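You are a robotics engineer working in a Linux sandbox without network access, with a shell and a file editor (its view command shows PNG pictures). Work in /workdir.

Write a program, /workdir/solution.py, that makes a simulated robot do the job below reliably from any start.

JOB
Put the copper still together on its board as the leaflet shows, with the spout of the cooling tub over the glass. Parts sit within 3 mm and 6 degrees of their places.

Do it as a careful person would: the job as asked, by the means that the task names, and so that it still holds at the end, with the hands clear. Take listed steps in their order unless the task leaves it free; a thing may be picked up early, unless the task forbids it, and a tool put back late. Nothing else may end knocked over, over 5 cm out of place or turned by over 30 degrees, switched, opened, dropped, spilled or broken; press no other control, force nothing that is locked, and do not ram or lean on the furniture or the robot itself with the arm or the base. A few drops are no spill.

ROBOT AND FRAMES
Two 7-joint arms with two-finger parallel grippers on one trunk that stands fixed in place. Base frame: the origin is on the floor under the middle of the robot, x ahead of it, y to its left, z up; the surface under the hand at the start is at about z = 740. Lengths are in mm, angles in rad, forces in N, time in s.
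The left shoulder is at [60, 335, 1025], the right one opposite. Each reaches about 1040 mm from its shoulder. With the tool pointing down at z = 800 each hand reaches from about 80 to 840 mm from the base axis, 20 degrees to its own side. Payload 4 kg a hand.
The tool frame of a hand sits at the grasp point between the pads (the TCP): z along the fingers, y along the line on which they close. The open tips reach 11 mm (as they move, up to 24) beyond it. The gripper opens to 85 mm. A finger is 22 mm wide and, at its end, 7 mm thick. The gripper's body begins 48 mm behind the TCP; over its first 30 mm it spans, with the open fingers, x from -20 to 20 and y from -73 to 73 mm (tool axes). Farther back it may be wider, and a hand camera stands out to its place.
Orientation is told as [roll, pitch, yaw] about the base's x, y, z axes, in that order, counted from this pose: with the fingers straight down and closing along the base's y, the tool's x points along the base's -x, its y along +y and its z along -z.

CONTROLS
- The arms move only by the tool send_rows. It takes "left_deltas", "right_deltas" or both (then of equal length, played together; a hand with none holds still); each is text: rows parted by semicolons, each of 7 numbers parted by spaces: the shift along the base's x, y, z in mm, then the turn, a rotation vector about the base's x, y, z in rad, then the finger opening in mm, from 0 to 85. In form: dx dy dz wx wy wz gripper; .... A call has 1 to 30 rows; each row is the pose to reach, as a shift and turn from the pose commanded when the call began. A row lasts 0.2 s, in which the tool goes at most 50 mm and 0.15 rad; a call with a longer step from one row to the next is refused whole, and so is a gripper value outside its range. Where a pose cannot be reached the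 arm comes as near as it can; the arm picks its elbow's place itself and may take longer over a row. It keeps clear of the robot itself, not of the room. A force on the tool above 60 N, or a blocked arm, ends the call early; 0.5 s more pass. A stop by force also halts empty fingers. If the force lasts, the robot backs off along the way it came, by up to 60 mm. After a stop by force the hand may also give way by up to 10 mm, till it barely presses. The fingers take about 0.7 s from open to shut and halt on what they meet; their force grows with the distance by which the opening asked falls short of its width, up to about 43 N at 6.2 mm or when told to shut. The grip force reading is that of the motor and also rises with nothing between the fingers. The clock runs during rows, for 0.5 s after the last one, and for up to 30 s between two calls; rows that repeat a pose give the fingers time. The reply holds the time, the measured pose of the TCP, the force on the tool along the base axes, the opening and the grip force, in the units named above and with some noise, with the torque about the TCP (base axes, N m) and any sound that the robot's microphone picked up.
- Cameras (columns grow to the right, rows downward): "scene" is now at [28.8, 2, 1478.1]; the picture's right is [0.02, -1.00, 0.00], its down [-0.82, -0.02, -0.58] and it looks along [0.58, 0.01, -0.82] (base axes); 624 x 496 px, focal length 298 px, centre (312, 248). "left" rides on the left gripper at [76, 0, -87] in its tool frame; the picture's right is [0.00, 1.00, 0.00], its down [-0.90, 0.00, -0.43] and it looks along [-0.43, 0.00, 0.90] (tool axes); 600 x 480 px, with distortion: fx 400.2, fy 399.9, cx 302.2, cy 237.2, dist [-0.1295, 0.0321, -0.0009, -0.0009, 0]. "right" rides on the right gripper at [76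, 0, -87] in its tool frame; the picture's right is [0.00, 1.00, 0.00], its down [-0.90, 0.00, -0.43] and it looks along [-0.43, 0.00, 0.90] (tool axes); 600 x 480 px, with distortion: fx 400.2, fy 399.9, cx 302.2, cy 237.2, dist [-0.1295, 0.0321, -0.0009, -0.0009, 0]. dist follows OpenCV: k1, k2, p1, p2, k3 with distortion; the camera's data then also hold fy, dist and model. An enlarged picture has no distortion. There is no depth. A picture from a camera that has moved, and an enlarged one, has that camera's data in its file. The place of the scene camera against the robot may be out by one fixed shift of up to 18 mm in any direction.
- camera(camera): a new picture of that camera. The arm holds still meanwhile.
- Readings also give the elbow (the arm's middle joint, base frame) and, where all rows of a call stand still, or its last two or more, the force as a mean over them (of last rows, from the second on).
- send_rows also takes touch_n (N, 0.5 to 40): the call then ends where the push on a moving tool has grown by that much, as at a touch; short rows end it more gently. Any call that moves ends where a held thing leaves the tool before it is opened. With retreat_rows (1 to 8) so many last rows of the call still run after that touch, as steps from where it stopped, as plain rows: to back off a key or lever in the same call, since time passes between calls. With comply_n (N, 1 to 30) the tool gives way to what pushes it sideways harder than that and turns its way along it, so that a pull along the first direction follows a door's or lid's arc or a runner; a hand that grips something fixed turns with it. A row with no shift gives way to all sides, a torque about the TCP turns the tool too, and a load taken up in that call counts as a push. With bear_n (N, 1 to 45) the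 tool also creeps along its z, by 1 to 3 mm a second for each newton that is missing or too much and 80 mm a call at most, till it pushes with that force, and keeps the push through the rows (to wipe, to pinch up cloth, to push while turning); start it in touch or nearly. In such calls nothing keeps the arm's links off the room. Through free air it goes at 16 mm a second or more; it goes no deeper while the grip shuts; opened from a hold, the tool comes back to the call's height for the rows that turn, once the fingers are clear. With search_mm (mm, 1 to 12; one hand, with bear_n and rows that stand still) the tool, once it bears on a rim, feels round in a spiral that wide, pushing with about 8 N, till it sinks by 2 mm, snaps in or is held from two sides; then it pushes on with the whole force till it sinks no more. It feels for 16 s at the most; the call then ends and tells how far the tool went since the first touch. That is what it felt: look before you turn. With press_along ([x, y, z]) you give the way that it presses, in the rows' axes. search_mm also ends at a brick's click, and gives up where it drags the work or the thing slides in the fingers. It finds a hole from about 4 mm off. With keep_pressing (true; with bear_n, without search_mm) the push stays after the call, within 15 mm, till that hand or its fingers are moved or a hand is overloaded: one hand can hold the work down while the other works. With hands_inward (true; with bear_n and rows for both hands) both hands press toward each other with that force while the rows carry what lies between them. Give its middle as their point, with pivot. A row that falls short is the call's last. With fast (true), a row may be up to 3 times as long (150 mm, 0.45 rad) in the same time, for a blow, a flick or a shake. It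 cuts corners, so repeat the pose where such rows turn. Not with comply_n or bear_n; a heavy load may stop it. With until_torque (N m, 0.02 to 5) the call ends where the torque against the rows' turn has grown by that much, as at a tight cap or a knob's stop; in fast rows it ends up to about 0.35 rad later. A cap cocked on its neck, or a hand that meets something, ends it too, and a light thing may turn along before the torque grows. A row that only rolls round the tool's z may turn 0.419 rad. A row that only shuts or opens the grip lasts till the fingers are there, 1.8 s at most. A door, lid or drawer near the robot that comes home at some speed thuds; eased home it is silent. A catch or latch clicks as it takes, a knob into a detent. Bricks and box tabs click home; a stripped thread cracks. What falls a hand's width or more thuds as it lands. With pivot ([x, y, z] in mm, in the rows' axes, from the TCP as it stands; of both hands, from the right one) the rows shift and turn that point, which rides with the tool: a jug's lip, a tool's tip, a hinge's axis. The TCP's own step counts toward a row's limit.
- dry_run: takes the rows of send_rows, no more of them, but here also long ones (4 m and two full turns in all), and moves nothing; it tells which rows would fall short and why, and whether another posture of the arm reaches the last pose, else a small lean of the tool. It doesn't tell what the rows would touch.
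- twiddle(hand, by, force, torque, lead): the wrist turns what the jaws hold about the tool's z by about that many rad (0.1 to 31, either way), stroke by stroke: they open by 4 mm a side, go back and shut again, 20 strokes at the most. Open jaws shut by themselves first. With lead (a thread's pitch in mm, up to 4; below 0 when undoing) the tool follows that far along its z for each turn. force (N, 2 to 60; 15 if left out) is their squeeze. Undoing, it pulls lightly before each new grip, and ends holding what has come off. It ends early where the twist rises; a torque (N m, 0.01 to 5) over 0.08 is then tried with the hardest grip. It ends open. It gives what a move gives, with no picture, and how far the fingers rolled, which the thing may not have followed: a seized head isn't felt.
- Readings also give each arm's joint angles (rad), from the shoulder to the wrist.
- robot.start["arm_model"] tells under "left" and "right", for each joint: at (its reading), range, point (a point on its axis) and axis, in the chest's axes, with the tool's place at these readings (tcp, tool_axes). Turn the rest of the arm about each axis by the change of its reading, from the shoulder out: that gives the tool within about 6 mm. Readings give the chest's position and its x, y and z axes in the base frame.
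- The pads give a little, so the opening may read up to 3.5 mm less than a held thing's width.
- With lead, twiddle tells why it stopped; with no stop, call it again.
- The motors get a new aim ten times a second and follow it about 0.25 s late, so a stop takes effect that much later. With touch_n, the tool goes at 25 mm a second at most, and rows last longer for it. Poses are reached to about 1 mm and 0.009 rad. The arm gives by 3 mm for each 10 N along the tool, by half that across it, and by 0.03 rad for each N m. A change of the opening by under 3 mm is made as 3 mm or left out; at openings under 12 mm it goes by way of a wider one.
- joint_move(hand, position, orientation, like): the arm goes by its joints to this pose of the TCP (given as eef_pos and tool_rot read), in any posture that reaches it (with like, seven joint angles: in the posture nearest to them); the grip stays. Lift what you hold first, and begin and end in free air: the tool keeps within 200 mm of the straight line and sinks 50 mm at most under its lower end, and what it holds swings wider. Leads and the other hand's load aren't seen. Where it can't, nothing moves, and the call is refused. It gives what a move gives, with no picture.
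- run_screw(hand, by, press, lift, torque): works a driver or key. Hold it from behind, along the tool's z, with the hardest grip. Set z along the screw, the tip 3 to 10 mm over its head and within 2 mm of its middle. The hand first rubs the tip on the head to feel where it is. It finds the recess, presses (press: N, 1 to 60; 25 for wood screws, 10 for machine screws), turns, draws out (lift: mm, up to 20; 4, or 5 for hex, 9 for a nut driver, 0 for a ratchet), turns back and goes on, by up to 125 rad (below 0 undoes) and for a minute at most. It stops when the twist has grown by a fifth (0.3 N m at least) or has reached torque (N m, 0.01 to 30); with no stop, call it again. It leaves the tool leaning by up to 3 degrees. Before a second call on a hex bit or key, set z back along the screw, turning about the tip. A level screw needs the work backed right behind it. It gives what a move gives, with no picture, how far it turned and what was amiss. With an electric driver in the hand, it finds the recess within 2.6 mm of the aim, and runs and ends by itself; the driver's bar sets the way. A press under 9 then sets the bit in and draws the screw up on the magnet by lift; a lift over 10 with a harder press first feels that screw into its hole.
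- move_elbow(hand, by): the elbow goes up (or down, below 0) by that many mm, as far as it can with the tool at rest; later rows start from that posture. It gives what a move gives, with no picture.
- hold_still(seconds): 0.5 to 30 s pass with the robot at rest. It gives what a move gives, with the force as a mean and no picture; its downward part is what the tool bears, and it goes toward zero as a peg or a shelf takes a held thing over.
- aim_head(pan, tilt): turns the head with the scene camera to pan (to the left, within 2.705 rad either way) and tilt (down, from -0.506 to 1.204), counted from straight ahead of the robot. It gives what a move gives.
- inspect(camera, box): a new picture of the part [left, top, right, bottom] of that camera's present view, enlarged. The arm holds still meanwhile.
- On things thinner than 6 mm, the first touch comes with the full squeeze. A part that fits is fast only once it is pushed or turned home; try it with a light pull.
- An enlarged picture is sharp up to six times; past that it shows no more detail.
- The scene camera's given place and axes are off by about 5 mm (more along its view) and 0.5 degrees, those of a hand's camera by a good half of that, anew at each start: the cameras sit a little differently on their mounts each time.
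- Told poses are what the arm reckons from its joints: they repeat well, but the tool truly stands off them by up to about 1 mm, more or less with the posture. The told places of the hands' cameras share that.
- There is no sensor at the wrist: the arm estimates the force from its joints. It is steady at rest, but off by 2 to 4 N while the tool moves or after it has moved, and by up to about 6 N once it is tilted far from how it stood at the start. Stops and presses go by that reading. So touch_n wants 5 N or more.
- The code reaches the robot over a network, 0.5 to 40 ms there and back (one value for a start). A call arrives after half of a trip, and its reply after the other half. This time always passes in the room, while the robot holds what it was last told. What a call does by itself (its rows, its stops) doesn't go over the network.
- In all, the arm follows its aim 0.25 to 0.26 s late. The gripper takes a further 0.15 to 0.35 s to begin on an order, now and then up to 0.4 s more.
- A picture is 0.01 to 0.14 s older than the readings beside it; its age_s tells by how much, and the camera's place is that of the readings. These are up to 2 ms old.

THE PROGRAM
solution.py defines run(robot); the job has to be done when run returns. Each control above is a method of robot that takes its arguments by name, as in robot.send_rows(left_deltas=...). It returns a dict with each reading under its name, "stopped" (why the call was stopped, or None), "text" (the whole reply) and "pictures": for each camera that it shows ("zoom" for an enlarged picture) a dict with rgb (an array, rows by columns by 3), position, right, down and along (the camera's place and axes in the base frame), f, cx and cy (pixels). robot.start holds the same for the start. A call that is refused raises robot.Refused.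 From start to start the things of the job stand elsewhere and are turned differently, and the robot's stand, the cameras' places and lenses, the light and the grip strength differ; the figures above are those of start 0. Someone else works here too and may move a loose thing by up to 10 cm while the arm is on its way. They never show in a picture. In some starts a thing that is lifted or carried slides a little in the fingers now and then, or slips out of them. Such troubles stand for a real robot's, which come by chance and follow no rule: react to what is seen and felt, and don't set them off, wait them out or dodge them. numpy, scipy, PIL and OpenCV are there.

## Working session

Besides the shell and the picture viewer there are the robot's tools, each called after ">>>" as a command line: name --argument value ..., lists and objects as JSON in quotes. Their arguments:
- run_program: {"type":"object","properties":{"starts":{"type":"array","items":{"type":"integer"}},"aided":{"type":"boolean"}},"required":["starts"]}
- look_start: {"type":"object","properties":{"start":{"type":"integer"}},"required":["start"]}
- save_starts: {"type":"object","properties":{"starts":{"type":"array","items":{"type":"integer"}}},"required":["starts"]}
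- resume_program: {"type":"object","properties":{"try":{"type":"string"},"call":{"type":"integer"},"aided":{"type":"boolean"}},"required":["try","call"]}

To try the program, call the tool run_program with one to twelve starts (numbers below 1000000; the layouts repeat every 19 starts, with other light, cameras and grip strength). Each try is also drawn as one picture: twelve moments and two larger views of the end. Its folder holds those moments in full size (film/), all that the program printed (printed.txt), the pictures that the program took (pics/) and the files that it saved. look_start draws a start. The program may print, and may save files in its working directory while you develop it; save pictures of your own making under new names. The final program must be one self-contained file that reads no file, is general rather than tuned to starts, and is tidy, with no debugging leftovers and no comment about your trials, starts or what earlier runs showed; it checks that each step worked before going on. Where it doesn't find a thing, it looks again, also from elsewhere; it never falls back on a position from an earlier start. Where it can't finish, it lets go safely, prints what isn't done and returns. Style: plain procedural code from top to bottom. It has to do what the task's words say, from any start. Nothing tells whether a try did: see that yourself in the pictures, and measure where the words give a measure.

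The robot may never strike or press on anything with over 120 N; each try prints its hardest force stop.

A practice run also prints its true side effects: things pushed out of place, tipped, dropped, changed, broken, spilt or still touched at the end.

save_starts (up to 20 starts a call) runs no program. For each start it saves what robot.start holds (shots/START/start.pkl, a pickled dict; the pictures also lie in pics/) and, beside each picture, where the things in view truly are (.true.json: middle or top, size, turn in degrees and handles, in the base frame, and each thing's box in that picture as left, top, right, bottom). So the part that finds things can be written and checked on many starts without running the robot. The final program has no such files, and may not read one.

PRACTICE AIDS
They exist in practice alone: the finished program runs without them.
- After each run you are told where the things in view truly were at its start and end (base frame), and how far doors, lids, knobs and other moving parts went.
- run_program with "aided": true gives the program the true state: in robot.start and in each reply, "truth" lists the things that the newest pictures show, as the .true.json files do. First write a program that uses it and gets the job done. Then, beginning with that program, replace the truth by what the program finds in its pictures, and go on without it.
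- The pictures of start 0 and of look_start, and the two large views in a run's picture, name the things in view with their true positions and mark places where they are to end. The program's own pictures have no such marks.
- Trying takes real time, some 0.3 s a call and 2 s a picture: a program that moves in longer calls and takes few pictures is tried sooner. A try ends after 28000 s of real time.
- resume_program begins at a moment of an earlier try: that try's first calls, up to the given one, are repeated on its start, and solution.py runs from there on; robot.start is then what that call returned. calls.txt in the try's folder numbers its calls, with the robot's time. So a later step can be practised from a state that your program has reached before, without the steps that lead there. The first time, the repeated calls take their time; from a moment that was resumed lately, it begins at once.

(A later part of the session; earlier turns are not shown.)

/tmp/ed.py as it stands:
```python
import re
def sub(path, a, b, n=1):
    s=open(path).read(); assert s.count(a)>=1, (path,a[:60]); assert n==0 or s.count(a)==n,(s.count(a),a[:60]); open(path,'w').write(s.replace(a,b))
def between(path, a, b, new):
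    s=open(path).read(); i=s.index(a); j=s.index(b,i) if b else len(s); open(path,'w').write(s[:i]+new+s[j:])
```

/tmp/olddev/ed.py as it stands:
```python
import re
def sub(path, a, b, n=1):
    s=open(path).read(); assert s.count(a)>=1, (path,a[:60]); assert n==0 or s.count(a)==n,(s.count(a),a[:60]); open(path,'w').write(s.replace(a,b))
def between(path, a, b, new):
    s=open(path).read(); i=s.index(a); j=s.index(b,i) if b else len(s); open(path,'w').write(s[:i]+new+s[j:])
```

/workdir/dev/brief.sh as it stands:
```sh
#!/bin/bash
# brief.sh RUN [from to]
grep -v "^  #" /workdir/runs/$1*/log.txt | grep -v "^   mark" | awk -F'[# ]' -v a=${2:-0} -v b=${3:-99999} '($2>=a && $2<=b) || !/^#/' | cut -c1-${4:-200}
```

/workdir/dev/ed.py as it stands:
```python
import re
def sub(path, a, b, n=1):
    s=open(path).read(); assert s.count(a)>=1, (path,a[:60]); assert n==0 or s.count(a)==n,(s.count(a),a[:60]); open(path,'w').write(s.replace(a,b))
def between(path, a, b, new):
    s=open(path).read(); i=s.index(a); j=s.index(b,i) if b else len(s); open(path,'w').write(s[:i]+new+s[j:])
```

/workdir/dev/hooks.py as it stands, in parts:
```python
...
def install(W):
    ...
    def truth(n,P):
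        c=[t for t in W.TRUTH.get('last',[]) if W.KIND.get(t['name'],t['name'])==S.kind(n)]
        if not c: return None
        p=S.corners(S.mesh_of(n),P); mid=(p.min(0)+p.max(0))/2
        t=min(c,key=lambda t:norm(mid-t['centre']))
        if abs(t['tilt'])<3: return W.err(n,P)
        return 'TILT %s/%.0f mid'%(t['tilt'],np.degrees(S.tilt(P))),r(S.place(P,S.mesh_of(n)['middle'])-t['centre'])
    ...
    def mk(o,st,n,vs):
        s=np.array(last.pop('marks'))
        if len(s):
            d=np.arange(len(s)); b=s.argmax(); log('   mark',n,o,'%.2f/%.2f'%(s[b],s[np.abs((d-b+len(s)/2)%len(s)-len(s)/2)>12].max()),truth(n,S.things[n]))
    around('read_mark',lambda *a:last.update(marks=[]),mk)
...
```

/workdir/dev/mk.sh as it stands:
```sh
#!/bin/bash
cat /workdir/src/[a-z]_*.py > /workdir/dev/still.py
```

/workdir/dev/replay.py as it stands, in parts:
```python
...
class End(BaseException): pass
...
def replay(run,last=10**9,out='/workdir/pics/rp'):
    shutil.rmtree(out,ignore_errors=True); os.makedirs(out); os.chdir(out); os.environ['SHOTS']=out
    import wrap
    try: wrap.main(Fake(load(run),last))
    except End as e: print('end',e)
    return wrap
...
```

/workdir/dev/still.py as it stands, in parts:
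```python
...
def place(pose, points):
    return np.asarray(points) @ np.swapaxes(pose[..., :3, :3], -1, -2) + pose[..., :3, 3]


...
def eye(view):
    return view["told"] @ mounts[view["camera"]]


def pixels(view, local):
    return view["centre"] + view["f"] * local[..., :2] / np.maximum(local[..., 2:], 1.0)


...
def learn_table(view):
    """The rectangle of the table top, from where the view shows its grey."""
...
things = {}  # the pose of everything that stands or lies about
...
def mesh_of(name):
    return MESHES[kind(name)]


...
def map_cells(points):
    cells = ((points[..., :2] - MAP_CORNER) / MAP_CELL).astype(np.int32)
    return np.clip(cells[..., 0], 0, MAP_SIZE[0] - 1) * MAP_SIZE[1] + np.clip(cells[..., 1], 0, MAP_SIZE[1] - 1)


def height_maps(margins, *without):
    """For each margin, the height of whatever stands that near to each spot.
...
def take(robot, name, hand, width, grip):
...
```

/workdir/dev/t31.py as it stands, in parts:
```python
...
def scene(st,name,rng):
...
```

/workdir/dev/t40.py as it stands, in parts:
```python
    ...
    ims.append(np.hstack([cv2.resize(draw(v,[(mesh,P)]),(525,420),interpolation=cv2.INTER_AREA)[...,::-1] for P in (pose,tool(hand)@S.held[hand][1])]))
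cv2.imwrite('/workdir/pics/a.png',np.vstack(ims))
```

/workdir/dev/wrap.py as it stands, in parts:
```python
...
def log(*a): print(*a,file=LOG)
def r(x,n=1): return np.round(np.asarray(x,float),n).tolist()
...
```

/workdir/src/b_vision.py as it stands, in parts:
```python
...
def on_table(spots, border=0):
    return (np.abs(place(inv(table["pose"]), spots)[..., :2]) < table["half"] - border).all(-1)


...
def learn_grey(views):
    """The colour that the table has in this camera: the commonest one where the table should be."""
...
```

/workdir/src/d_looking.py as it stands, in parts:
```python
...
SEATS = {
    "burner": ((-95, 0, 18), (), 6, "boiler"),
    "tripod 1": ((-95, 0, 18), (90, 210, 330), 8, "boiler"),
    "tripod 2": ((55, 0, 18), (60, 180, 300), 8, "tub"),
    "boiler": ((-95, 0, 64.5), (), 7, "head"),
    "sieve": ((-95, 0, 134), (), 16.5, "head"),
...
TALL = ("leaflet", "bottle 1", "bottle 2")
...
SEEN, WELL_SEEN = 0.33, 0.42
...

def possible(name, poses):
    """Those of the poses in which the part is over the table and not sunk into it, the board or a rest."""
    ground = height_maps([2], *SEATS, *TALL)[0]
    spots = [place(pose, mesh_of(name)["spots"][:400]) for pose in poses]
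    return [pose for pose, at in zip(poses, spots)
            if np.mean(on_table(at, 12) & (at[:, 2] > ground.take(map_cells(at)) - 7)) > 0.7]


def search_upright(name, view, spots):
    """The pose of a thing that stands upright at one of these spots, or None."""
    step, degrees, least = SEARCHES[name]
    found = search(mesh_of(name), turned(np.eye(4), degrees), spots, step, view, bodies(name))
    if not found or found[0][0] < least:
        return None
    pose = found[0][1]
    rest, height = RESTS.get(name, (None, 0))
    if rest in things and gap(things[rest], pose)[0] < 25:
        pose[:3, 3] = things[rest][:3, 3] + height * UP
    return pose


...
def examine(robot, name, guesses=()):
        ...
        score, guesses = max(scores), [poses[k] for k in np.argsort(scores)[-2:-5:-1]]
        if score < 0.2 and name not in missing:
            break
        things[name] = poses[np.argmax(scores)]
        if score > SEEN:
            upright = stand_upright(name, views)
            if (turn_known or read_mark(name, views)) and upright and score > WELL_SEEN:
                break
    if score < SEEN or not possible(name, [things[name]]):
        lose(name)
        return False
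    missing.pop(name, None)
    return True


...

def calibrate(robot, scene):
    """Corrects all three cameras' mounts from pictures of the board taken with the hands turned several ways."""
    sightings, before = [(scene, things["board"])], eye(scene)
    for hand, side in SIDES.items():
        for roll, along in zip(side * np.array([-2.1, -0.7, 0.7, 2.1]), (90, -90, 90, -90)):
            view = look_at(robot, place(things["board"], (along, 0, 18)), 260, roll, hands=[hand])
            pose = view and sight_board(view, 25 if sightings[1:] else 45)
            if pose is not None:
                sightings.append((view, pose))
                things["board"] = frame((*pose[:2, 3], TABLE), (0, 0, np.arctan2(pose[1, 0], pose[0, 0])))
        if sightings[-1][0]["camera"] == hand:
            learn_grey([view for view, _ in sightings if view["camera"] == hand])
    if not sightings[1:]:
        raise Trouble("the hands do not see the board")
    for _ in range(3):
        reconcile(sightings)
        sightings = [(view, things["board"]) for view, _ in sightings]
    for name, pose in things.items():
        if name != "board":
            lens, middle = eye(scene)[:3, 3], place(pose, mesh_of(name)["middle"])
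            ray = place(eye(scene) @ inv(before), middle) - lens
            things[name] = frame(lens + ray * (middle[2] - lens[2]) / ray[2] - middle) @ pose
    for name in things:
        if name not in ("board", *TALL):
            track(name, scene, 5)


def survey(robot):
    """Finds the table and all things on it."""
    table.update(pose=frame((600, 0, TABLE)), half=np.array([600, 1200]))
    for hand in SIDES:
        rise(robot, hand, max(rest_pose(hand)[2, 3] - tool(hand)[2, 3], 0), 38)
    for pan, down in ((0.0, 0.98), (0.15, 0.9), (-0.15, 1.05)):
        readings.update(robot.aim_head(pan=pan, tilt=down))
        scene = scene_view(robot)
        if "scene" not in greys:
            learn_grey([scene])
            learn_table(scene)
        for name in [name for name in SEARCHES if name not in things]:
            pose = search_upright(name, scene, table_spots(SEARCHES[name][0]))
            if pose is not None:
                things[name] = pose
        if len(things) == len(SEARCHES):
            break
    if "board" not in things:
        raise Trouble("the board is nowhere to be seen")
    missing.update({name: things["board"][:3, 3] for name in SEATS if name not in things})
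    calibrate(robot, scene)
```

>>> run_program --starts '[78,79,80,81,82,83]' --aided true

```text
start 78: the program ran to its end; ended at 514 s after 429 calls; force stops 0; side effects: none; picture: runs/025_start78/film.png
truly, at the start (base frame, mm): still board middle [398.0, -42.0, 753.0], turned -88.0 degrees; spirit burner middle [253.0, 379.0, 758.0], turned 116.0 degrees; iron tripod middle [332.0, 236.0, 767.0], turned 157.0 degrees; iron tripod middle [290.0, -399.0, 767.0], turned -97.0 degrees; copper boiler middle [470.0, 412.0, 783.0], turned 129.0 degrees; brass sieve middle [254.0, 94.0, 759.0], turned 17.0 degrees; onion head middle [509.0, 238.0, 777.0], turned 14.0 degrees; tasting glass middle [607.0, -363.0, 762.0], turned -131.0 degrees; cooling tub middle [468.0, -327.0, 781.0], turned 11.0 degrees; copper coil middle [603.0, -81.0, 792.0], turned 121.0 degrees; swan neck middle [256.0, -74.0, 799.0], turned -90.0 degrees; dial thermometer middle [393.0, -558.0, 754.0], turned 51.0 degrees; cider bottle middle [830.0, -470.0, 890.0], turned -133.0 degrees; thermometer rest middle [280.0, -210.0, 749.0], turned -90.0 degrees; pipe rest middle [256.0, -74.0, 768.0], turned -90.0 degrees; cider bottle middle [800.0, -580.0, 890.0], turned -129.0 degrees
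truly, at the end (base frame, mm): still board middle [398.0, -42.0, 753.0], turned -88.0 degrees; iron tripod middle [392.0, 56.0, 785.0], turned 122.0 degrees; iron tripod middle [403.0, -99.0, 785.0], turned -29.0 degrees; copper boiler middle [394.0, 53.0, 847.0], turned 72.0 degrees; onion head middle [394.0, 53.0, 917.0], turned -13.0 degrees; tasting glass middle [403.0, -174.0, 780.0], turned -98.0 degrees; cooling tub middle [400.0, -111.0, 845.0], turned -88.0 degrees; copper coil middle [400.0, -96.0, 868.0], turned -87.0 degrees; swan neck middle [397.0, -22.0, 957.0], turned -88.0 degrees; dial thermometer middle [393.0, -558.0, 754.0], turned 51.0 degrees; cider bottle middle [800.0, -580.0, 890.0], turned -129.0 degrees; thermometer rest middle [280.0, -210.0, 749.0], turned -90.0 degrees; cider bottle middle [830.0, -470.0, 890.0], turned -133.0 degrees
    return umr_maximum(a, axis, None, out, keepdims, initial, where)
ValueError: zero-size array to reduction operation maximum which has no identity

start 79: the program ran to its end; ended at 555 s after 438 calls; force stops 0; side effects: none; picture: runs/025_start79/film.png
truly, at the start (base frame, mm): still board middle [475.0, 2.0, 753.0], turned 96.0 degrees; spirit burner middle [391.0, 480.0, 758.0], turned 160.0 degrees; iron tripod middle [381.0, 310.0, 767.0], turned -6.0 degrees; iron tripod middle [320.0, -289.0, 767.0], turned -175.0 degrees; copper boiler middle [562.0, 412.0, 783.0], turned 88.0 degrees; brass sieve middle [305.0, 182.0, 759.0], turned 9.0 degrees; onion head middle [580.0, 256.0, 777.0], turned 69.0 degrees; tasting glass middle [436.0, -438.0, 762.0], turned 155.0 degrees; cooling tub middle [733.0, -331.0, 781.0], turned 171.0 degrees; copper coil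 middle [659.0, -166.0, 792.0], turned 100.0 degrees; swan neck middle [339.0, -1.0, 799.0], turned -94.0 degrees; dial thermometer middle [449.0, -319.0, 754.0], turned 12.0 degrees; thermometer rest middle [330.0, -160.0, 749.0], turned -90.0 degrees; pipe rest middle [339.0, -1.0, 768.0], turned -94.0 degrees
truly, at the end (base frame, mm): still board middle [475.0, 2.0, 753.0], turned 96.0 degrees; spirit burner middle [486.0, -92.0, 776.0], turned 62.0 degrees; iron tripod middle [470.0, 53.0, 785.0], turned -84.0 degrees; iron tripod middle [482.0, -92.0, 785.0], turned -174.0 degrees; copper boiler middle [486.0, -92.0, 847.0], turned 33.0 degrees; brass sieve middle [486.0, -92.0, 892.0], turned 61.0 degrees; onion head middle [486.0, -93.0, 917.0], turned 29.0 degrees; tasting glass middle [461.0, 134.0, 780.0], turned -153.0 degrees; cooling tub middle [467.0, 71.0, 845.0], turned 96.0 degrees; copper coil middle [469.0, 57.0, 868.0], turned 96.0 degrees; swan neck middle [478.0, -17.0, 957.0], turned 96.0 degrees; dial thermometer middle [449.0, -319.0, 754.0], turned 12.0 degrees; thermometer rest middle [330.0, -160.0, 749.0], turned -90.0 degrees; pipe rest middle [339.0, -1.0, 768.0], turned -94.0 degrees; cider bottle middle [880.0, -420.0, 890.0], turned -133.0 degrees; cider bottle middle [850.0, -530.0, 890.0], turned -129.0 degrees
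    return umr_maximum(a, axis, None, out, keepdims, initial, where)
ValueError: zero-size array to reduction operation maximum which has no identity

start 80: the program ran to its end; ended at 580 s after 483 calls; force stops 0; side effects: none; picture: runs/025_start80/film.png
truly, at the start (base frame, mm): still board middle [471.0, 8.0, 753.0], turned -88.0 degrees; spirit burner middle [322.0, 420.0, 758.0], turned -154.0 degrees; iron tripod middle [368.0, 283.0, 767.0], turned -20.0 degrees; iron tripod middle [398.0, -284.0, 767.0], turned -162.0 degrees; copper boiler middle [467.0, 425.0, 783.0], turned 88.0 degrees; brass sieve middle [340.0, 168.0, 759.0], turned -160.0 degrees; onion head middle [558.0, 252.0, 777.0], turned -73.0 degrees; tasting glass middle [547.0, -404.0, 762.0], turned -103.0 degrees; cooling tub middle [742.0, -342.0, 781.0], turned 2.0 degrees; copper coil middle [597.0, -238.0, 792.0], turned -65.0 degrees; swan neck middle [325.0, -7.0, 799.0], turned -89.0 degrees; dial thermometer middle [620.0, -112.0, 754.0], turned -35.0 degrees; thermometer rest middle [330.0, -160.0, 749.0], turned -90.0 degrees; pipe rest middle [325.0, -7.0, 768.0], turned -89.0 degrees; leaflet middle [766.0, 315.0, 873.0], turned -95.0 degrees
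truly, at the end (base frame, mm): still board middle [471.0, 8.0, 753.0], turned -88.0 degrees; spirit burner middle [468.0, 103.0, 776.0], turned 164.0 degrees; iron tripod middle [471.0, 103.0, 785.0], turned 2.0 degrees; iron tripod middle [470.0, -48.0, 785.0], turned -148.0 degrees; copper boiler middle [468.0, 104.0, 847.0], turned 45.0 degrees; brass sieve middle [468.0, 104.0, 892.0], turned -173.0 degrees; onion head middle [469.0, 103.0, 917.0], turned -89.0 degrees; tasting glass middle [476.0, -125.0, 780.0], turned -72.0 degrees; cooling tub middle [474.0, -60.0, 845.0], turned -88.0 degrees; copper coil middle [474.0, -47.0, 868.0], turned -87.0 degrees; swan neck middle [472.0, 28.0, 957.0], turned -88.0 degrees; dial thermometer middle [620.0, -112.0, 754.0], turned -35.0 degrees; thermometer rest middle [330.0, -160.0, 749.0], turned -90.0 degrees; pipe rest middle [325.0, -7.0, 768.0], turned -89.0 degrees; cider bottle middle [880.0, -420.0, 890.0], turned -133.0 degrees
    return umr_maximum(a, axis, None, out, keepdims, initial, where)
ValueError: zero-size array to reduction operation maximum which has no identity

start 81: the program ran to its end; ended at 3287 s after 1133 calls; force stops 0; side effects: none; picture: runs/025_start81/film.png
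truly, at the start (base frame, mm): still board middle [472.0, 80.0, 753.0], turned -89.0 degrees; spirit burner middle [329.0, 342.0, 758.0], turned 4.0 degrees; iron tripod middle [297.0, 508.0, 767.0], turned -148.0 degrees; iron tripod middle [422.0, -235.0, 767.0], turned -127.0 degrees; copper boiler middle [603.0, 409.0, 783.0], turned 173.0 degrees; brass sieve middle [350.0, 267.0, 759.0], turned -121.0 degrees; onion head middle [619.0, 188.0, 777.0], turned -54.0 degrees; tasting glass middle [303.0, -184.0, 762.0], turned 153.0 degrees; cooling tub middle [627.0, -328.0, 781.0], turned -147.0 degrees; copper coil middle [620.0, -146.0, 792.0], turned -60.0 degrees; swan neck middle [314.0, 79.0, 799.0], turned -97.0 degrees; dial thermometer middle [590.0, 47.0, 754.0], turned -78.0 degrees; thermometer rest middle [330.0, -60.0, 749.0], turned -90.0 degrees; pipe rest middle [314.0, 79.0, 768.0], turned -97.0 degrees; leaflet middle [826.0, 339.0, 873.0], turned -96.0 degrees
truly, at the end (base frame, mm): still board middle [472.0, 80.0, 753.0], turned -89.0 degrees; spirit burner middle [469.0, 175.0, 776.0], turned 5.0 degrees; iron tripod middle [297.0, 508.0, 767.0], turned -148.0 degrees; iron tripod middle [422.0, -235.0, 767.0], turned -127.0 degrees; copper boiler middle [603.0, 409.0, 783.0], turned 173.0 degrees; brass sieve middle [350.0, 267.0, 759.0], turned -121.0 degrees; onion head middle [619.0, 188.0, 777.0], turned -54.0 degrees; tasting glass middle [303.0, -184.0, 762.0], turned 153.0 degrees; cooling tub middle [627.0, -328.0, 781.0], turned -147.0 degrees; copper coil middle [620.0, -146.0, 792.0], turned -60.0 degrees; swan neck middle [314.0, 79.0, 799.0], turned -97.0 degrees; dial thermometer middle [590.0, 47.0, 754.0], turned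 -78.0 degrees
VERDICT BAD ['tripod 1', 'tripod 2', 'boiler', 'sieve', 'head', 'glass', 'tub',

start 82: the program ran to its end; ended at 570 s after 450 calls; force stops 0; side effects: none; picture: runs/025_start82/film.png
truly, at the start (base frame, mm): still board middle [415.0, -51.0, 753.0], turned -90.0 degrees; spirit burner middle [496.0, 435.0, 758.0], turned -151.0 degrees; iron tripod middle [324.0, 286.0, 767.0], turned -125.0 degrees; iron tripod middle [283.0, -396.0, 767.0], turned 143.0 degrees; copper boiler middle [496.0, 231.0, 783.0], turned 167.0 degrees; brass sieve middle [264.0, 121.0, 759.0], turned 70.0 degrees; onion head middle [553.0, 42.0, 777.0], turned -90.0 degrees; tasting glass middle [315.0, -533.0, 762.0], turned 83.0 degrees; cooling tub middle [451.0, -402.0, 781.0], turned -103.0 degrees; copper coil middle [604.0, -129.0, 792.0], turned 90.0 degrees; swan neck middle [270.0, -27.0, 799.0], turned -95.0 degrees; dial thermometer middle [299.0, -289.0, 754.0], turned -170.0 degrees; pipe rest middle [270.0, -27.0, 768.0], turned -95.0 degrees; thermometer rest middle [280.0, -210.0, 749.0], turned -90.0 degrees; cider bottle middle [830.0, -470.0, 890.0], turned -133.0 degrees; cider bottle middle [800.0, -580.0, 890.0], turned -129.0 degrees
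truly, at the end (base frame, mm): still board middle [415.0, -51.0, 753.0], turned -90.0 degrees; spirit burner middle [415.0, 44.0, 776.0], turned 151.0 degrees; iron tripod middle [413.0, 41.0, 785.0], turned -120.0 degrees; iron tripod middle [411.0, -108.0, 785.0], turned -150.0 degrees; copper boiler middle [416.0, 44.0, 847.0], turned 138.0 degrees; brass sieve middle [415.0, 44.0, 892.0], turned 85.0 degrees; onion head middle [415.0, 44.0, 917.0], turned -105.0 degrees; tasting glass middle [415.0, -184.0, 780.0], turned 157.0 degrees; cooling tub middle [415.0, -120.0, 845.0], turned -91.0 degrees; copper coil middle [415.0, -106.0, 868.0], turned -90.0 degrees; swan neck middle [415.0, -31.0, 957.0], turned -90.0 degrees; dial thermometer middle [299.0, -289.0, 754.0], turned -170.0 degrees; thermometer rest middle [280.0, -210.0, 749.0], turned -90.0 degrees; pipe rest middle [270.0, -27.0, 768.0], turned -95.0 degrees
    return umr_maximum(a, axis, None, out, keepdims, initial, where)
ValueError: zero-size array to reduction operation maximum which has no identity

start 83: the program ran to its end; ended at 552 s after 435 calls; force stops 0; side effects: none; picture: runs/025_start83/film.png
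truly, at the start (base frame, mm): still board middle [449.0, -120.0, 753.0], turned 89.0 degrees; spirit burner middle [400.0, 361.0, 758.0], turned 158.0 degrees; iron tripod middle [372.0, 240.0, 767.0], turned -95.0 degrees; iron tripod middle [407.0, -395.0, 767.0], turned 86.0 degrees; copper boiler middle [549.0, 235.0, 783.0], turned 75.0 degrees; brass sieve middle [454.0, 119.0, 759.0], turned -2.0 degrees; onion head middle [602.0, 1.0, 777.0], turned 83.0 degrees; tasting glass middle [443.0, -529.0, 762.0], turned 136.0 degrees; cooling tub middle [715.0, -420.0, 781.0], turned 137.0 degrees; copper coil middle [610.0, -125.0, 792.0], turned 109.0 degrees; swan neck middle [309.0, -20.0, 799.0], turned -98.0 degrees; dial thermometer middle [316.0, -363.0, 754.0], turned 34.0 degrees; pipe rest middle [309.0, -20.0, 768.0], turned -98.0 degrees; thermometer rest middle [330.0, -260.0, 749.0], turned -90.0 degrees; leaflet middle [750.0, 276.0, 873.0], turned -94.0 degrees; cider bottle middle [880.0, -520.0, 890.0], turned -133.0 degrees
truly, at the end (base frame, mm): still board middle [449.0, -120.0, 753.0], turned 89.0 degrees; iron tripod middle [450.0, -69.0, 785.0], turned -90.0 degrees; iron tripod middle [451.0, -212.0, 785.0], turned 59.0 degrees; copper boiler middle [448.0, -216.0, 847.0], turned 31.0 degrees; brass sieve middle [448.0, -215.0, 892.0], turned -84.0 degrees; onion head middle [448.0, -215.0, 917.0], turned 52.0 degrees; tasting glass middle [451.0, 13.0, 780.0], turned -149.0 degrees; cooling tub middle [449.0, -52.0, 845.0], turned 89.0 degrees; copper coil middle [449.0, -66.0, 868.0], turned 90.0 degrees; swan neck middle [448.0, -140.0, 957.0], turned 90.0 degrees; dial thermometer middle [316.0, -363.0, 754.0], turned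 34.0 degrees; thermometer rest middle [330.0, -260.0, 749.0], turned -90.0 degrees; pipe rest middle [309.0, -20.0, 768.0], turned -98.0 degrees
    return umr_maximum(a, axis, None, out, keepdims, initial, where)
ValueError: zero-size array to reduction operation maximum which has no identity
```

```bash
cd /workdir && tail -40 runs/025_start78/log.txt | cut -c1-220; echo ------; dev/brief.sh 025_start81 0 260 230 | head -90
```

```text
  #422 pause ([398.0, -22.4, 984.4], 21.7, [-1.6, -0.6, 0.9])
  #423 r 6 rows [1.6, 0.3, 55.0] -> [399.0, -22.0, 1039.3] [-0.03, -0.01, -1.52] w21.7 F[0.0, -1.0, -0.0] 
#423 PUT neck
  #424 pause ([399.0, -21.9, 1038.8], 21.7, [0.0, -0.9, -0.2])
#425 examine neck True 1 views [0.59, 0.59] ([396.6, -21.3, 908.4], [0.0, 0.0, -87.8]) ([-0.4, 0.7, 1.4], 0.0) off ([0.0, 0.1, 0.0], [-0.0, 0.0, 0.3])
  #427 r 18 rows [8.6, -544.7, -165.0] -> [409.0, -566.2, 874.1] [0.0, -0.2, 2.61] w21.7 F[2.0, 0.0, -1.0] 
  #428 pause ([408.9, -566.3, 874.0], 21.7, [2.0, 0.4, -1.3])
#429 examine thermometer EXC 1 views [0.71, 0.71] ([393.1, -557.9, 740.0], [0.0, 0.0, 51.2]) ([0.1, 0.1, 0.0], 0.0) off 
Traceback (most recent call last):
  File "/workdir/dev/wrap.py", line 48, in main
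    try: (fn or S.run)(p)
         ~~~~~~~~~~~~~^^^
  File "/workdir/dev/wrap.py", line 43, in g
    out=f(*a,**k); after(out,*a,**k); return out
  File "/workdir/dev/still.py", line 1747, in run
    assemble(robot)
    ~~~~~~~~^^^^^^^
  File "/workdir/dev/still.py", line 1707, in assemble
    advance(robot, name, min(max(turns[name] - 3, 0), 12), tries_in_hand > 2)
    ~~~~~~~^^^^^^^^^^^^^^^^^^^^^^^^^^^^^^^^^^^^^^^^^^^^^^^^^^^^^^^^^^^^^^^^^^
  File "/workdir/dev/still.py", line 1672, in advance
    examine(robot, name)
    ~~~~~~~^^^^^^^^^^^^^
  File "/workdir/dev/hooks.py", line 41, in g
    try: out=f(*a,**k); return out
             ~^^^^^^^^
  File "/workdir/dev/still.py", line 1237, in examine
    if (turn_known or read_mark(name, views)) and upright and score > WELL_SEEN:
                      ~~~~~~~~~^^^^^^^^^^^^^
  File "/workdir/dev/hooks.py", line 42, in g
    finally: after(out,st,*a,**k)
             ~~~~~^^^^^^^^^^^^^^^
  File "/workdir/dev/hooks.py", line 52, in mk
    d=np.arange(len(s)); b=s.argmax(); log('   mark',n,o,'%.2f/%.2f'%(s[b],s[np.abs((d-b+len(s)/2)%len(s)-len(s)/2)>12].max()),truth(n,S.things[n]))
                                                                           ~~~~~~~~~~~~~~~~~~~~~~~~~~~~~~~~~~~~~~~~~~~~~~~~^^
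ValueError: zero-size array to reduction operation maximum which has no identity

real 618 s
------
#18 seek board scene True 0.56 ([502.1, 87.4, 740.0], [0.0, 0.0, -89.0])
#18 seek leaflet scene True 0.45 ([871.7, 347.6, 740.0], [-0.0, -0.0, -95.7])
#18 seek bottle 1 scene True 0.40 ([926.7, -325.6, 740.0], [0.0, -0.0, -0.1])
#18 seek bottle 2 scene True 0.37 ([894.5, -439.2, 740.0], [0.0, -0.0, 0.3])
#18 seek pipe rest scene True 0.46 ([339.1, 84.3, 740.0], [0.0, -0.0, -97.7])
#18 seek thermometer rest scene True 0.64 ([355.8, -55.6, 740.0], [0.0, -0.0, -0.2])
#18 seek tub scene True 0.54 ([670.7, -322.0, 740.0], [0.0, 0.0, 0.5])
#18 seek boiler scene True 0.52 ([638.9, 425.1, 740.0], [0.0, -0.0, 0.5])
#18 seek coil scene True 0.55 ([652.0, -144.0, 740.0], [0.0, -0.0, -0.0])
#18 seek head scene True 0.64 ([653.3, 197.1, 740.0], [0.0, 0.0, 0.1])
#18 seek neck scene True 0.51 ([339.1, 84.3, 748.0], [-0.0, 0.0, -97.6])
#18 seek tripod 1 scene True 0.57 ([452.0, -231.3, 740.0], [-0.0, -0.0, -6.8])
#18 seek tripod 2 scene True 0.48 ([326.7, 526.9, 740.0], [-0.0, -0.0, 91.8])
#18 seek burner scene True 0.65 ([355.3, 354.3, 740.0], [0.0, -0.0, -0.1])
#18 seek sieve scene True 0.68 ([376.2, 277.9, 740.0], [0.0, -0.0, -0.2])
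#18 seek thermometer scene True 0.56 ([622.4, 53.5, 740.0], [-0.0, -0.0, -0.1])
#18 seek glass scene True 0.55 ([327.4, -181.7, 740.0], [0.0, -0.0, 0.2])
#54 track pipe rest scene True 0.58 ([312.1, 79.3, 740.0], [0.0, -0.0, -97.4]) ([-1.9, 0.3, 0.0], -0.0)
#54 track thermometer rest scene True 0.71 ([328.3, -59.6, 740.0], [-0.0, -0.0, -0.2]) ([-1.7, 0.4, -0.0], 90.0)
#54 track tub scene True 0.68 ([639.9, -321.0, 740.0], [0.0, -0.0, 0.6]) ([1.6, -0.3, -0.0], 148.0)
#54 track boiler scene True 0.64 ([603.9, 412.1, 740.0], [0.0, -0.0, 0.5]) ([0.9, 3.1, 0.0], -172.0)
#54 track coil scene True 0.61 ([620.6, -145.8, 740.0], [0.0, -0.0, 0.7]) ([0.6, 0.2, 0.0], 61.0)
#54 track head scene True 0.73 ([619.3, 189.1, 740.0], [0.0, -0.0, 0.1]) ([0.3, 1.1, 0.0], 54.0)
#54 track neck scene True 0.70 ([311.2, 79.2, 748.0], [0.0, 0.0, -97.3]) ([-2.8, 0.2, 0.0], -0.0)
#54 track tripod 1 scene True 0.72 ([423.3, -231.8, 740.0], [-0.0, -0.0, -6.6]) ([-0.9, 0.4, -0.0], 120.0)
#54 track tripod 2 scene True 0.76 ([297.8, 509.9, 740.0], [-0.0, -0.0, 92.0]) ([-2.2, -0.0, -0.0], -120.0)
#54 track burner scene True 0.68 ([326.3, 342.0, 740.0], [0.0, -0.0, 0.1]) ([-2.7, 0.0, -0.0], -4.0)
#54 track sieve scene True 0.68 ([347.4, 267.4, 740.0], [0.0, -0.0, -0.0]) ([-2.6, 0.4, 0.0], 121.0)
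#54 track thermometer scene True 0.61 ([589.8, 48.1, 740.0], [-0.0, -0.0, -0.0]) ([-0.2, 1.1, -0.0], 78.0)
#54 track glass scene True 0.62 ([300.8, -183.2, 740.0], [0.0, -0.0, 0.2]) ([-2.2, 0.8, 0.0], -153.0)
mounts {'scene': ([2.9, 28.8, -0.8], [0.2, 0.1, -0.2]), 'left': ([0.2, 2.4, 2.4], [-0.0, 0.0, 0.1]), 'right': ([0.1, 3.4, -1.5], [-0.1, -0.0, 0.2])} board ([471.8, 80.4, 740.0], [0.0, 0.0, -88.5])
rss 355
#61 examine burner True 1 views [0.76, 0.76] ([328.5, 342.1, 740.0], [0.0, 0.0, -0.0]) ([-0.5, 0.1, 0.0], -4.0) off 
#61 PLAN burner 0 left 45.5 depth 6 tipz 12.1 lean [0.17, 0.17] span/bend/roll/twist [[330.0, 497.0], [0.5, 0.9], [-0.0, 0.3], [0.0, -0.1]]  0.4s
#65 track burner left True 0.79 ([328.7, 342.2, 740.0], [0.0, 0.0, 0.1]) ([-0.3, 0.2, 0.0], -4.0)
#69 track burner left True 0.76 ([328.8, 342.0, 740.0], [0.0, 0.0, 0.1]) ([-0.2, -0.0, 0.0], -4.0)
#76 inhand burner 0.75 change ([-0.1, 0.2, -0.0], [0.1, -0.0, -0.0]) ([0.0, -0.1, 0.1], -4.0)
#76 PLAN burner 0 left 45.5 depth 6 tipz 11.8 lean [0.17, 0.17] span/bend/roll/twist [[334.0, 497.0], [0.6, 0.9], [-0.0, 0.3], [0.0, -0.1]]  0.1s
#80 inhand burner 0.67 change ([-0.2, -0.3, 0.2], [0.0, -0.1, 0.1]) ([1.2, 0.1, 0.5], -4.0)
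#82 still 0.70 change ([0.3, 1.3, -0.0], [-0.0, -0.0, 0.1]) ([1.1, 0.2, -0.0], 1.0)
#90 PUT burner
#92 examine burner True 1 views [0.7, 0.7] ([469.8, 175.0, 758.0], [0.0, 0.0, 1.6]) ([0.8, 0.0, 0.0], -3.0) off ([0.1, -0.7, 0.0], [0.0, -0.0, 90.0])
#96 examine tripod 1 False 1 views [0.79]
#100 track pipe rest left True 0.72 ([312.5, 77.0, 740.0], [0.0, -0.0, -97.5]) None
#100 seek tripod 1 left True 0.37 ([298.7, 509.6, 740.0], [0.0, -0.0, 92.0])
#104 examine tripod 1 False 1 views [0.79]
#104 fallen left [(0.38, [298.0, 510.0, 740.0], 0), (0.3, [338.0, 533.0, 807.0], 118), (0.27, [329.0, 527.0, 805.0], 134)] 4s
#110 fallen left [(0.41, [300.0, 510.0, 740.0], 0), (0.29, [299.0, 509.0, 739.0], 1), (0.28, [304.0, 509.0, 745.0], 6)] 1s
#114 fallen left [(0.58, [300.0, 510.0, 740.0], 1), (0.46, [300.0, 510.0, 739.0], 0), (0.44, [300.0, 510.0, 739.0], 0)] 1s
#119 fallen left [(0.48, [300.0, 511.0, 740.0], 0), (0.32, [300.0, 511.0, 740.0], 0), (0.31, [300.0, 511.0, 739.0], 0)] 1s
#119 examine tripod 1 False 4 views [0.36, 0.28, 0.35, 0.34, 0.33, 0.3, 0.34, 0.26, 0.26, 0.26, 0.26, 0.22, 0.21, 0.21, 0.22, 0.21]
#124 seek tripod 1 left True 0.67 ([300.4, 510.0, 740.0], [0.0, -0.0, 91.9])
#124 fallen left [(0.68, [302.0, 510.0, 738.0], 0), (0.66, [301.0, 510.0, 738.0], 0), (0.5, [302.0, 510.0, 737.0], 0)] 16s
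#132 fallen left [(0.61, [300.0, 510.0, 740.0], 0), (0.45, [301.0, 510.0, 739.0], 0), (0.44, [301.0, 510.0, 739.0], 0)] 2s
#137 fallen left [(0.56, [300.0, 511.0, 740.0], 0), (0.4, [300.0, 511.0, 739.0], 1), (0.38, [300.0, 511.0, 740.0], 0)] 2s
#137 examine tripod 1 False 3 views [0.15, 0.1, 0.21, 0.2, 0.23, 0.19, 0.18, 0.17, 0.17, 0.16]
#141 seek tripod 1 left True 0.49 ([299.9, 511.7, 740.0], [0.0, -0.0, 91.8])
#141 fallen left [(0.49, [300.0, 513.0, 738.0], 1), (0.35, [300.0, 514.0, 738.0], 1), (0.32, [300.0, 514.0, 825.0], 176)] 7s
#149 fallen left [(0.6, [300.0, 510.0, 740.0], 0), (0.45, [301.0, 510.0, 739.0], 0), (0.44, [300.0, 510.0, 739.0], 0)] 2s
#154 fallen left [(0.55, [300.0, 511.0, 740.0], 0), (0.37, [300.0, 512.0, 739.0], 1), (0.37, [300.0, 512.0, 739.0], 1)] 2s
#154 examine tripod 1 False 3 views [0.14, 0.13, 0.16]
#165 track pipe rest scene True 0.57 ([312.1, 79.2, 740.0], [0.0, -0.0, -97.4]) None
#165 track thermometer rest scene True 0.71 ([328.3, -59.6, 740.0], [-0.0, -0.0, -0.2]) None
#165 seek tripod 1 scene True 0.72 ([297.9, 509.8, 740.0], [-0.0, 0.0, 92.0])
#165 fallen scene [(0.74, [300.0, 512.0, 737.0], 1), (0.59, [299.0, 510.0, 739.0], 1), (0.55, [300.0, 513.0, 737.0], 1)] 14s
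#174 fallen right [(0.16, [844.0, -403.0, 788.0], 88), (0.14, [828.0, -423.0, 788.0], 84), (0.14, [828.0, -422.0, 788.0], 86)] 2s
#179 fallen right [(0.21, [854.0, -315.0, 798.0], 91), (0.2, [868.0, -311.0, 790.0], 92), (0.17, [871.0, -308.0, 788.0], 94)] 1s
#179 examine tripod 1 False 3 views [0.04, 0.05, 0.09, 0.11, 0.06, 0.05, 0.1, 0.06, 0.1, 0.16, 0.06]
#185 track pipe rest left True 0.72 ([312.0, 76.2, 740.0], [0.0, -0.0, -97.5]) None
#185 seek tripod 1 left True 0.37 ([298.6, 509.5, 740.0], [0.0, -0.0, 92.0])
#185 fallen left [(0.37, [299.0, 510.0, 740.0], 0), (0.27, [297.0, 509.0, 739.0], 1), (0.25, [270.0, 492.0, 746.0], 51)] 5s
#193 fallen left [(0.7, [300.0, 510.0, 740.0], 0), (0.7, [300.0, 510.0, 740.0], 0), (0.55, [301.0, 509.0, 739.0], 1)] 3s
#198 fallen left [(0.53, [300.0, 510.0, 740.0], 0), (0.4, [300.0, 511.0, 739.0], 1), (0.39, [300.0, 511.0, 739.0], 1)] 1s
#198 examine tripod 1 False 3 views [0.35, 0.35, 0.22, 0.22, 0.21, 0.17, 0.17, 0.16]
#202 seek tripod 1 left True 0.42 ([299.5, 508.1, 740.0], [-0.0, 0.0, 91.8])
#202 fallen left [(0.04, [278.0, 555.0, 784.0], 72), (0.01, [290.0, 552.0, 795.0], 87), (0.01, [286.0, 549.0, 792.0], 90)] 10s
#206 seek tripod 1 left True 0.43 ([296.7, 509.8, 740.0], [0.0, 0.0, 91.9])
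#206 fallen left [(0.44, [297.0, 510.0, 741.0], 1), (0.34, [298.0, 510.0, 742.0], 1), (0.28, [354.0, 508.0, 783.0], 86)] 22s
#214 fallen left [(0.67, [300.0, 510.0, 740.0], 0), (0.5, [300.0, 510.0, 740.0], 0), (0.48, [300.0, 509.0, 740.0], 0)] 2s
#219 fallen left [(0.54, [300.0, 510.0, 740.0], 0), (0.39, [300.0, 511.0, 738.0], 1), (0.37, [299.0, 512.0, 738.0], 1)] 1s
#219 examine tripod 1 False 3 views [0.21, 0.15, 0.17, 0.25, 0.24, 0.15, 0.21, 0.22, 0.14, 0.14, 0.14]
#223 track pipe rest left True 0.65 ([312.2, 78.7, 740.0], [0.0, -0.0, -97.2]) ([-1.8, -0.3, 0.0], -0.0)
#223 seek tripod 1 left True 0.61 ([298.0, 512.2, 740.0], [0.0, -0.0, 92.1])
#223 fallen left [(0.59, [301.0, 507.0, 745.0], 0), (0.39, [301.0, 506.0, 746.0], 1), (0.38, [300.0, 506.0, 745.0], 1)] 4s
#231 fallen left [(0.3, [306.0, 494.0, 817.0], 166), (0.26, [298.0, 490.0, 813.0], 159), (0.26, [312.0, 498.0, 821.0], 169)] 1s
#236 fallen left [(0.36, [300.0, 460.0, 792.0], 104), (0.34, [301.0, 457.0, 794.0], 101), (0.3, [303.0, 456.0, 798.0], 108)] 1s
#236 examine tripod 1 False 3 views [0.09, 0.11, 0.08, 0.08, 0.09, 0.09, 0.09]
#240 seek tripod 1 left False 0.00 
#240 fallen left [(0.0, [323.0, 739.0, 791.0], 92), (0.0, [541.0, 528.0, 789.0], 90), (0.0, [325.0, 741.0, 791.0], 91)] 17s
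#244 track thermometer rest left True 0.73 ([329.0, -60.7, 740.0], [-0.0, -0.0, 0.5]) None
```

```bash
cd /workdir && export OMP_NUM_THREADS=1 && python - <<'E'
import sys; sys.path.insert(0,'dev')
from ed import *
sub('dev/hooks.py',"        if len(s):\n","        if n=='thermometer': log('   dial',o,r(s,2),truth(n,S.things[n]))\n        elif len(s):\n")
E
cat > dev/t43.py <<'E'
import sys; sys.path.insert(0,'/workdir/dev')
import replay,numpy as np,cv2
import still as S
from dl import *
import wrap
f0=S.calibrate
def cal(robot,scene):
    def show(tag):
        T=S.table; c=S.place(T['pose'],np.c_[np.array([[1,1],[1,-1],[-1,-1],[-1,1]])*T['half'],[0]*4]); print(tag,c[:,:2].round(0).tolist()); return c
    a=show('before'); pa=S.pixels(scene,S.place(S.inv(S.eye(scene)),a))
    f0(robot,scene); S.learn_table(scene); b=show('after'); pb=S.pixels(scene,S.place(S.inv(S.eye(scene)),b))
    im=np.ascontiguousarray(scene['picture']['rgb']).copy(); cv2.polylines(im,[pb.astype(np.int32)],True,(255,0,0),2)
    pa=S.pixels(scene,S.place(S.inv(S.eye(scene)),a)); cv2.polylines(im,[pa.astype(np.int32)],True,(0,0,255),2)
    cv2.imwrite('/workdir/pics/a.png',cv2.resize(im,None,fx=.6,fy=.6,interpolation=cv2.INTER_AREA)[...,::-1]); raise replay.End('x')
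S.calibrate=cal
replay.replay(sys.argv[1],100,'/tmp/rp_x')
E
python dev/t43.py 025_start81
```

```text
before [[266.0, 776.0], [1066.0, 776.0], [1066.0, -552.0], [266.0, -552.0]]
after [[238.0, 760.0], [1026.0, 760.0], [1026.0, -548.0], [238.0, -548.0]]
end x
```

View /workdir/pics/a.png

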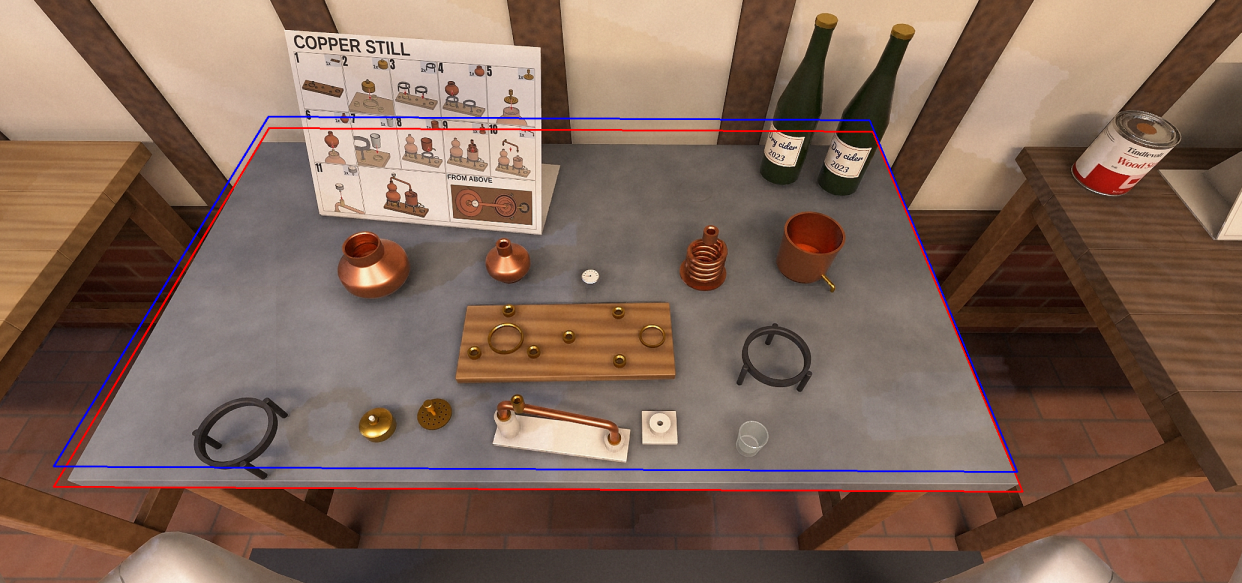

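```bash
cd /workdir && export OMP_NUM_THREADS=1 && python - <<'E'
import sys; sys.path.insert(0,'dev')
from ed import *
p='src/d_looking.py'
sub(p,'''        if "scene" not in greys:
            learn_grey([scene])
            learn_table(scene)
''','''        learn_grey([scene])
        learn_table(scene)
''')
sub(p,'''    calibrate(robot, scene)
''','''    calibrate(robot, scene)
    learn_table(scene)
''')
between(p,'def possible(','def search_upright','''def possible(name, poses):
    """Those of the poses in which the part's middle is over the table and it is not sunk into the board or a rest."""
    ground = height_maps([2], *SEATS, *TALL)[0]
    spots = [place(pose, mesh_of(name)["spots"][:400]) for pose in poses]
    return [pose for pose, at in zip(poses, spots)
            if on_table(at.mean(0), 15) and np.mean(at[:, 2] > ground.take(map_cells(at)) - 7) > 0.7]


''')
sub(p,'''    if score < SEEN or not possible(name, [things[name]]):''','''    if score < (SEEN if possible(name, [things[name]]) else 0.6):''')
E
dev/mk.sh; python dev/lint.py; for s in 78 79 80 82 83; do grep -h "^mounts" runs/025_start$s/log.txt | cut -c1-250; grep -h "PRINT" runs/025_start$s/log.txt; done
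```

```text
unused top ['run']
1751 lines; longest 120
mounts {'scene': ([4.8, 21.2, -13.2], [1.1, -0.3, 0.0]), 'left': ([-0.7, -1.0, 0.3], [0.1, -0.0, -0.2]), 'right': ([2.7, 0.9, -1.5], [0.1, 0.2, 0.2])} board ([397.6, -41.7, 740.0], [0.0, 0.0, -87.9])
mounts {'scene': ([4.7, 8.1, 9.1], [1.0, -0.1, 0.1]), 'left': ([2.4, 3.4, -7.0], [-0.1, 0.0, -0.0]), 'right': ([-0.6, 1.5, -0.2], [-0.2, 0.2, -0.5])} board ([475.8, 1.9, 740.0], [0.0, 0.0, 96.3])
mounts {'scene': ([-0.2, 9.6, 5.0], [0.8, 0.1, -0.0]), 'left': ([-0.5, -3.1, 4.0], [-0.1, -0.1, -0.1]), 'right': ([-2.5, 0.0, -3.3], [0.0, -0.2, -0.1])} board ([471.5, 8.9, 740.0], [0.0, 0.0, -88.1])
#274 PRINT Trying again: the head slipped out of the fingers
mounts {'scene': ([2.3, 18.8, -1.5], [1.3, -0.0, -0.2]), 'left': ([3.7, 2.2, 1.7], [0.3, -0.0, -0.0]), 'right': ([0.2, -1.5, 0.5], [-0.1, -0.0, 0.1])} board ([414.5, -50.8, 740.0], [0.0, 0.0, -90.1])
mounts {'scene': ([4.1, 5.0, 3.1], [0.2, -0.1, 0.2]), 'left': ([1.3, -0.6, -1.8], [-0.1, 0.0, 0.1]), 'right': ([-1.9, -3.3, 0.4], [-0.0, 0.1, 0.2])} board ([448.8, -120.4, 740.0], [0.0, 0.0, 89.4])
```

```bash
cd /workdir && export OMP_NUM_THREADS=1 && sed -i "s#/workdir/pics/a.png#/workdir/pics/tb_%s.png'%sys.argv[1][-2:]+'#; s#'/tmp/rp_x'#'/tmp/rp_x'+sys.argv[1]#" dev/t43.py && (for s in 78 79 80; do python dev/t43.py 025_start$s; done > /tmp/a.txt & for s in 82 83; do python dev/t43.py 025_start$s; done > /tmp/b.txt; wait); cat /tmp/a.txt /tmp/b.txt; python - <<'E'
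import cv2,numpy as np
ims=[cv2.resize(cv2.imread('/workdir/pics/tb_%d.png'%s),(740,348),interpolation=cv2.INTER_AREA) for s in (78,79,80,82,83,83)]
cv2.imwrite('/workdir/pics/a.png',np.vstack([np.hstack(ims[i:i+2]) for i in (0,2,4)]))
E
```

```text
before [[922.0, 592.0], [922.0, -692.0], [202.0, -692.0], [202.0, 592.0]]
after [[194.0, 604.0], [930.0, 604.0], [930.0, -700.0], [194.0, -700.0]]
end x
before [[234.0, 652.0], [962.0, 652.0], [962.0, -652.0], [234.0, -652.0]]
after [[982.0, 656.0], [982.0, -652.0], [242.0, -652.0], [242.0, 656.0]]
end x
before [[970.0, 656.0], [970.0, -648.0], [238.0, -648.0], [238.0, 656.0]]
after [[242.0, 656.0], [982.0, 656.0], [982.0, -652.0], [242.0, -652.0]]
end x
before [[198.0, 609.0], [923.0, 602.0], [910.0, -699.0], [185.0, -692.0]]
after [[934.0, 608.0], [934.0, -700.0], [194.0, -700.0], [194.0, 608.0]]
end x
before [[980.0, 558.0], [989.0, -755.0], [246.0, -761.0], [237.0, 553.0]]
after [[242.0, 552.0], [978.0, 552.0], [978.0, -756.0], [242.0, -756.0]]
end x
```

View /workdir/pics/a.png

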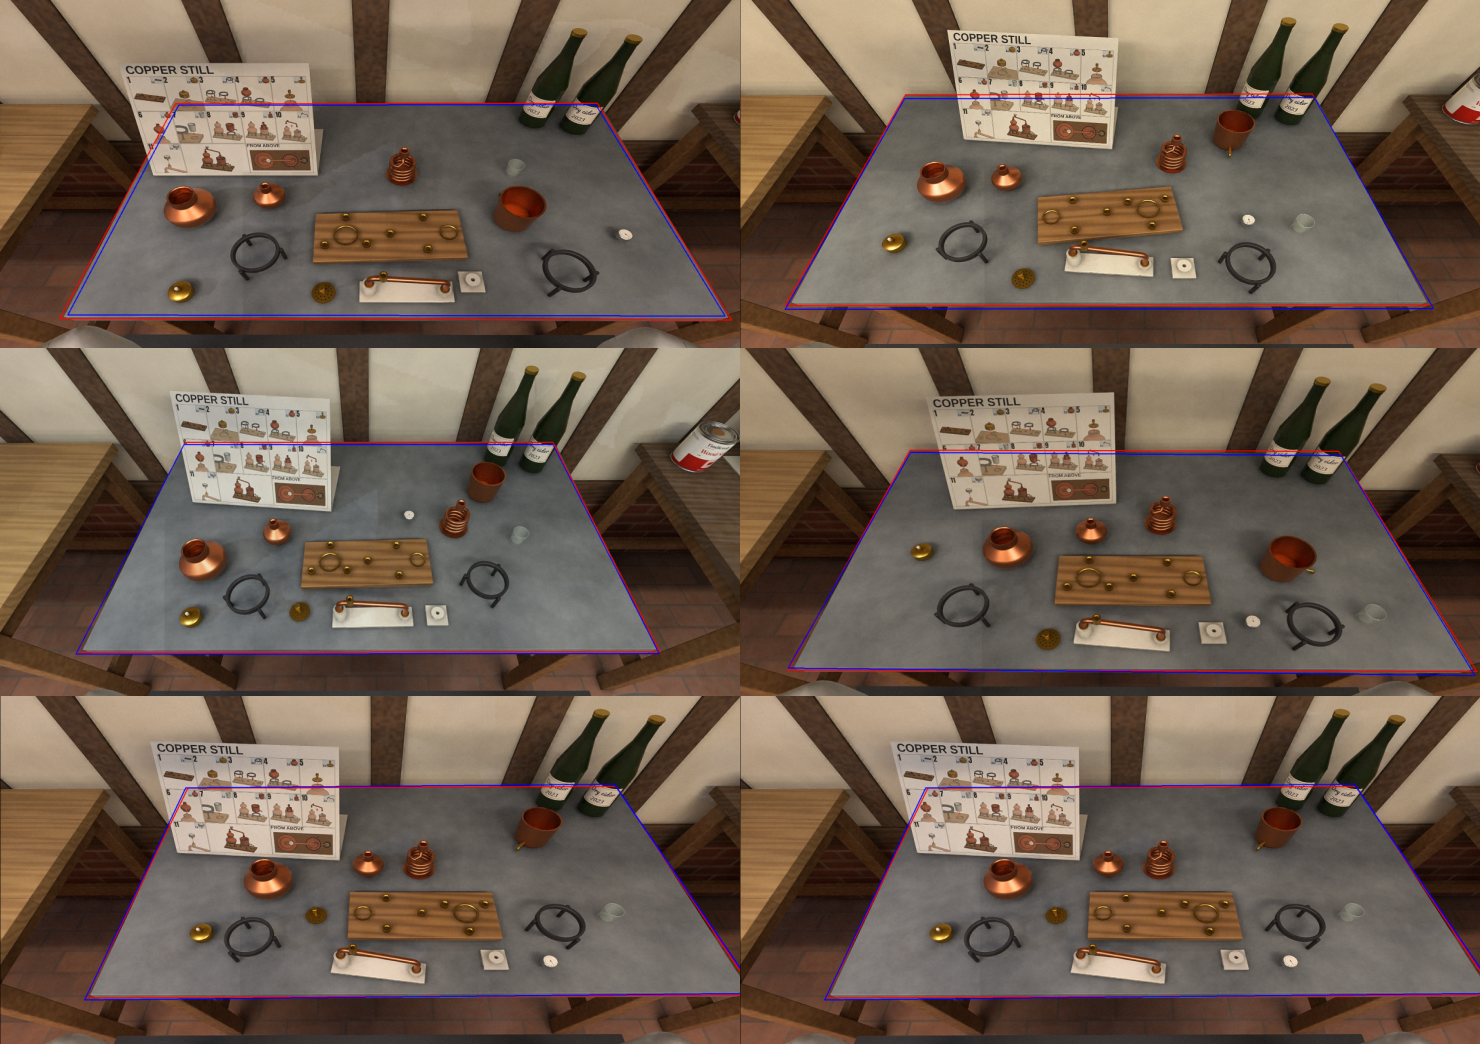

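```bash
cd /workdir && cp dev/mode_off.py dev/mode.py && cat dev/mode.json && cp dev/still.py old/still6.py
```

```text
{"count":1,"far":0.8,"parts":["thermometer"],"seed":1}
```

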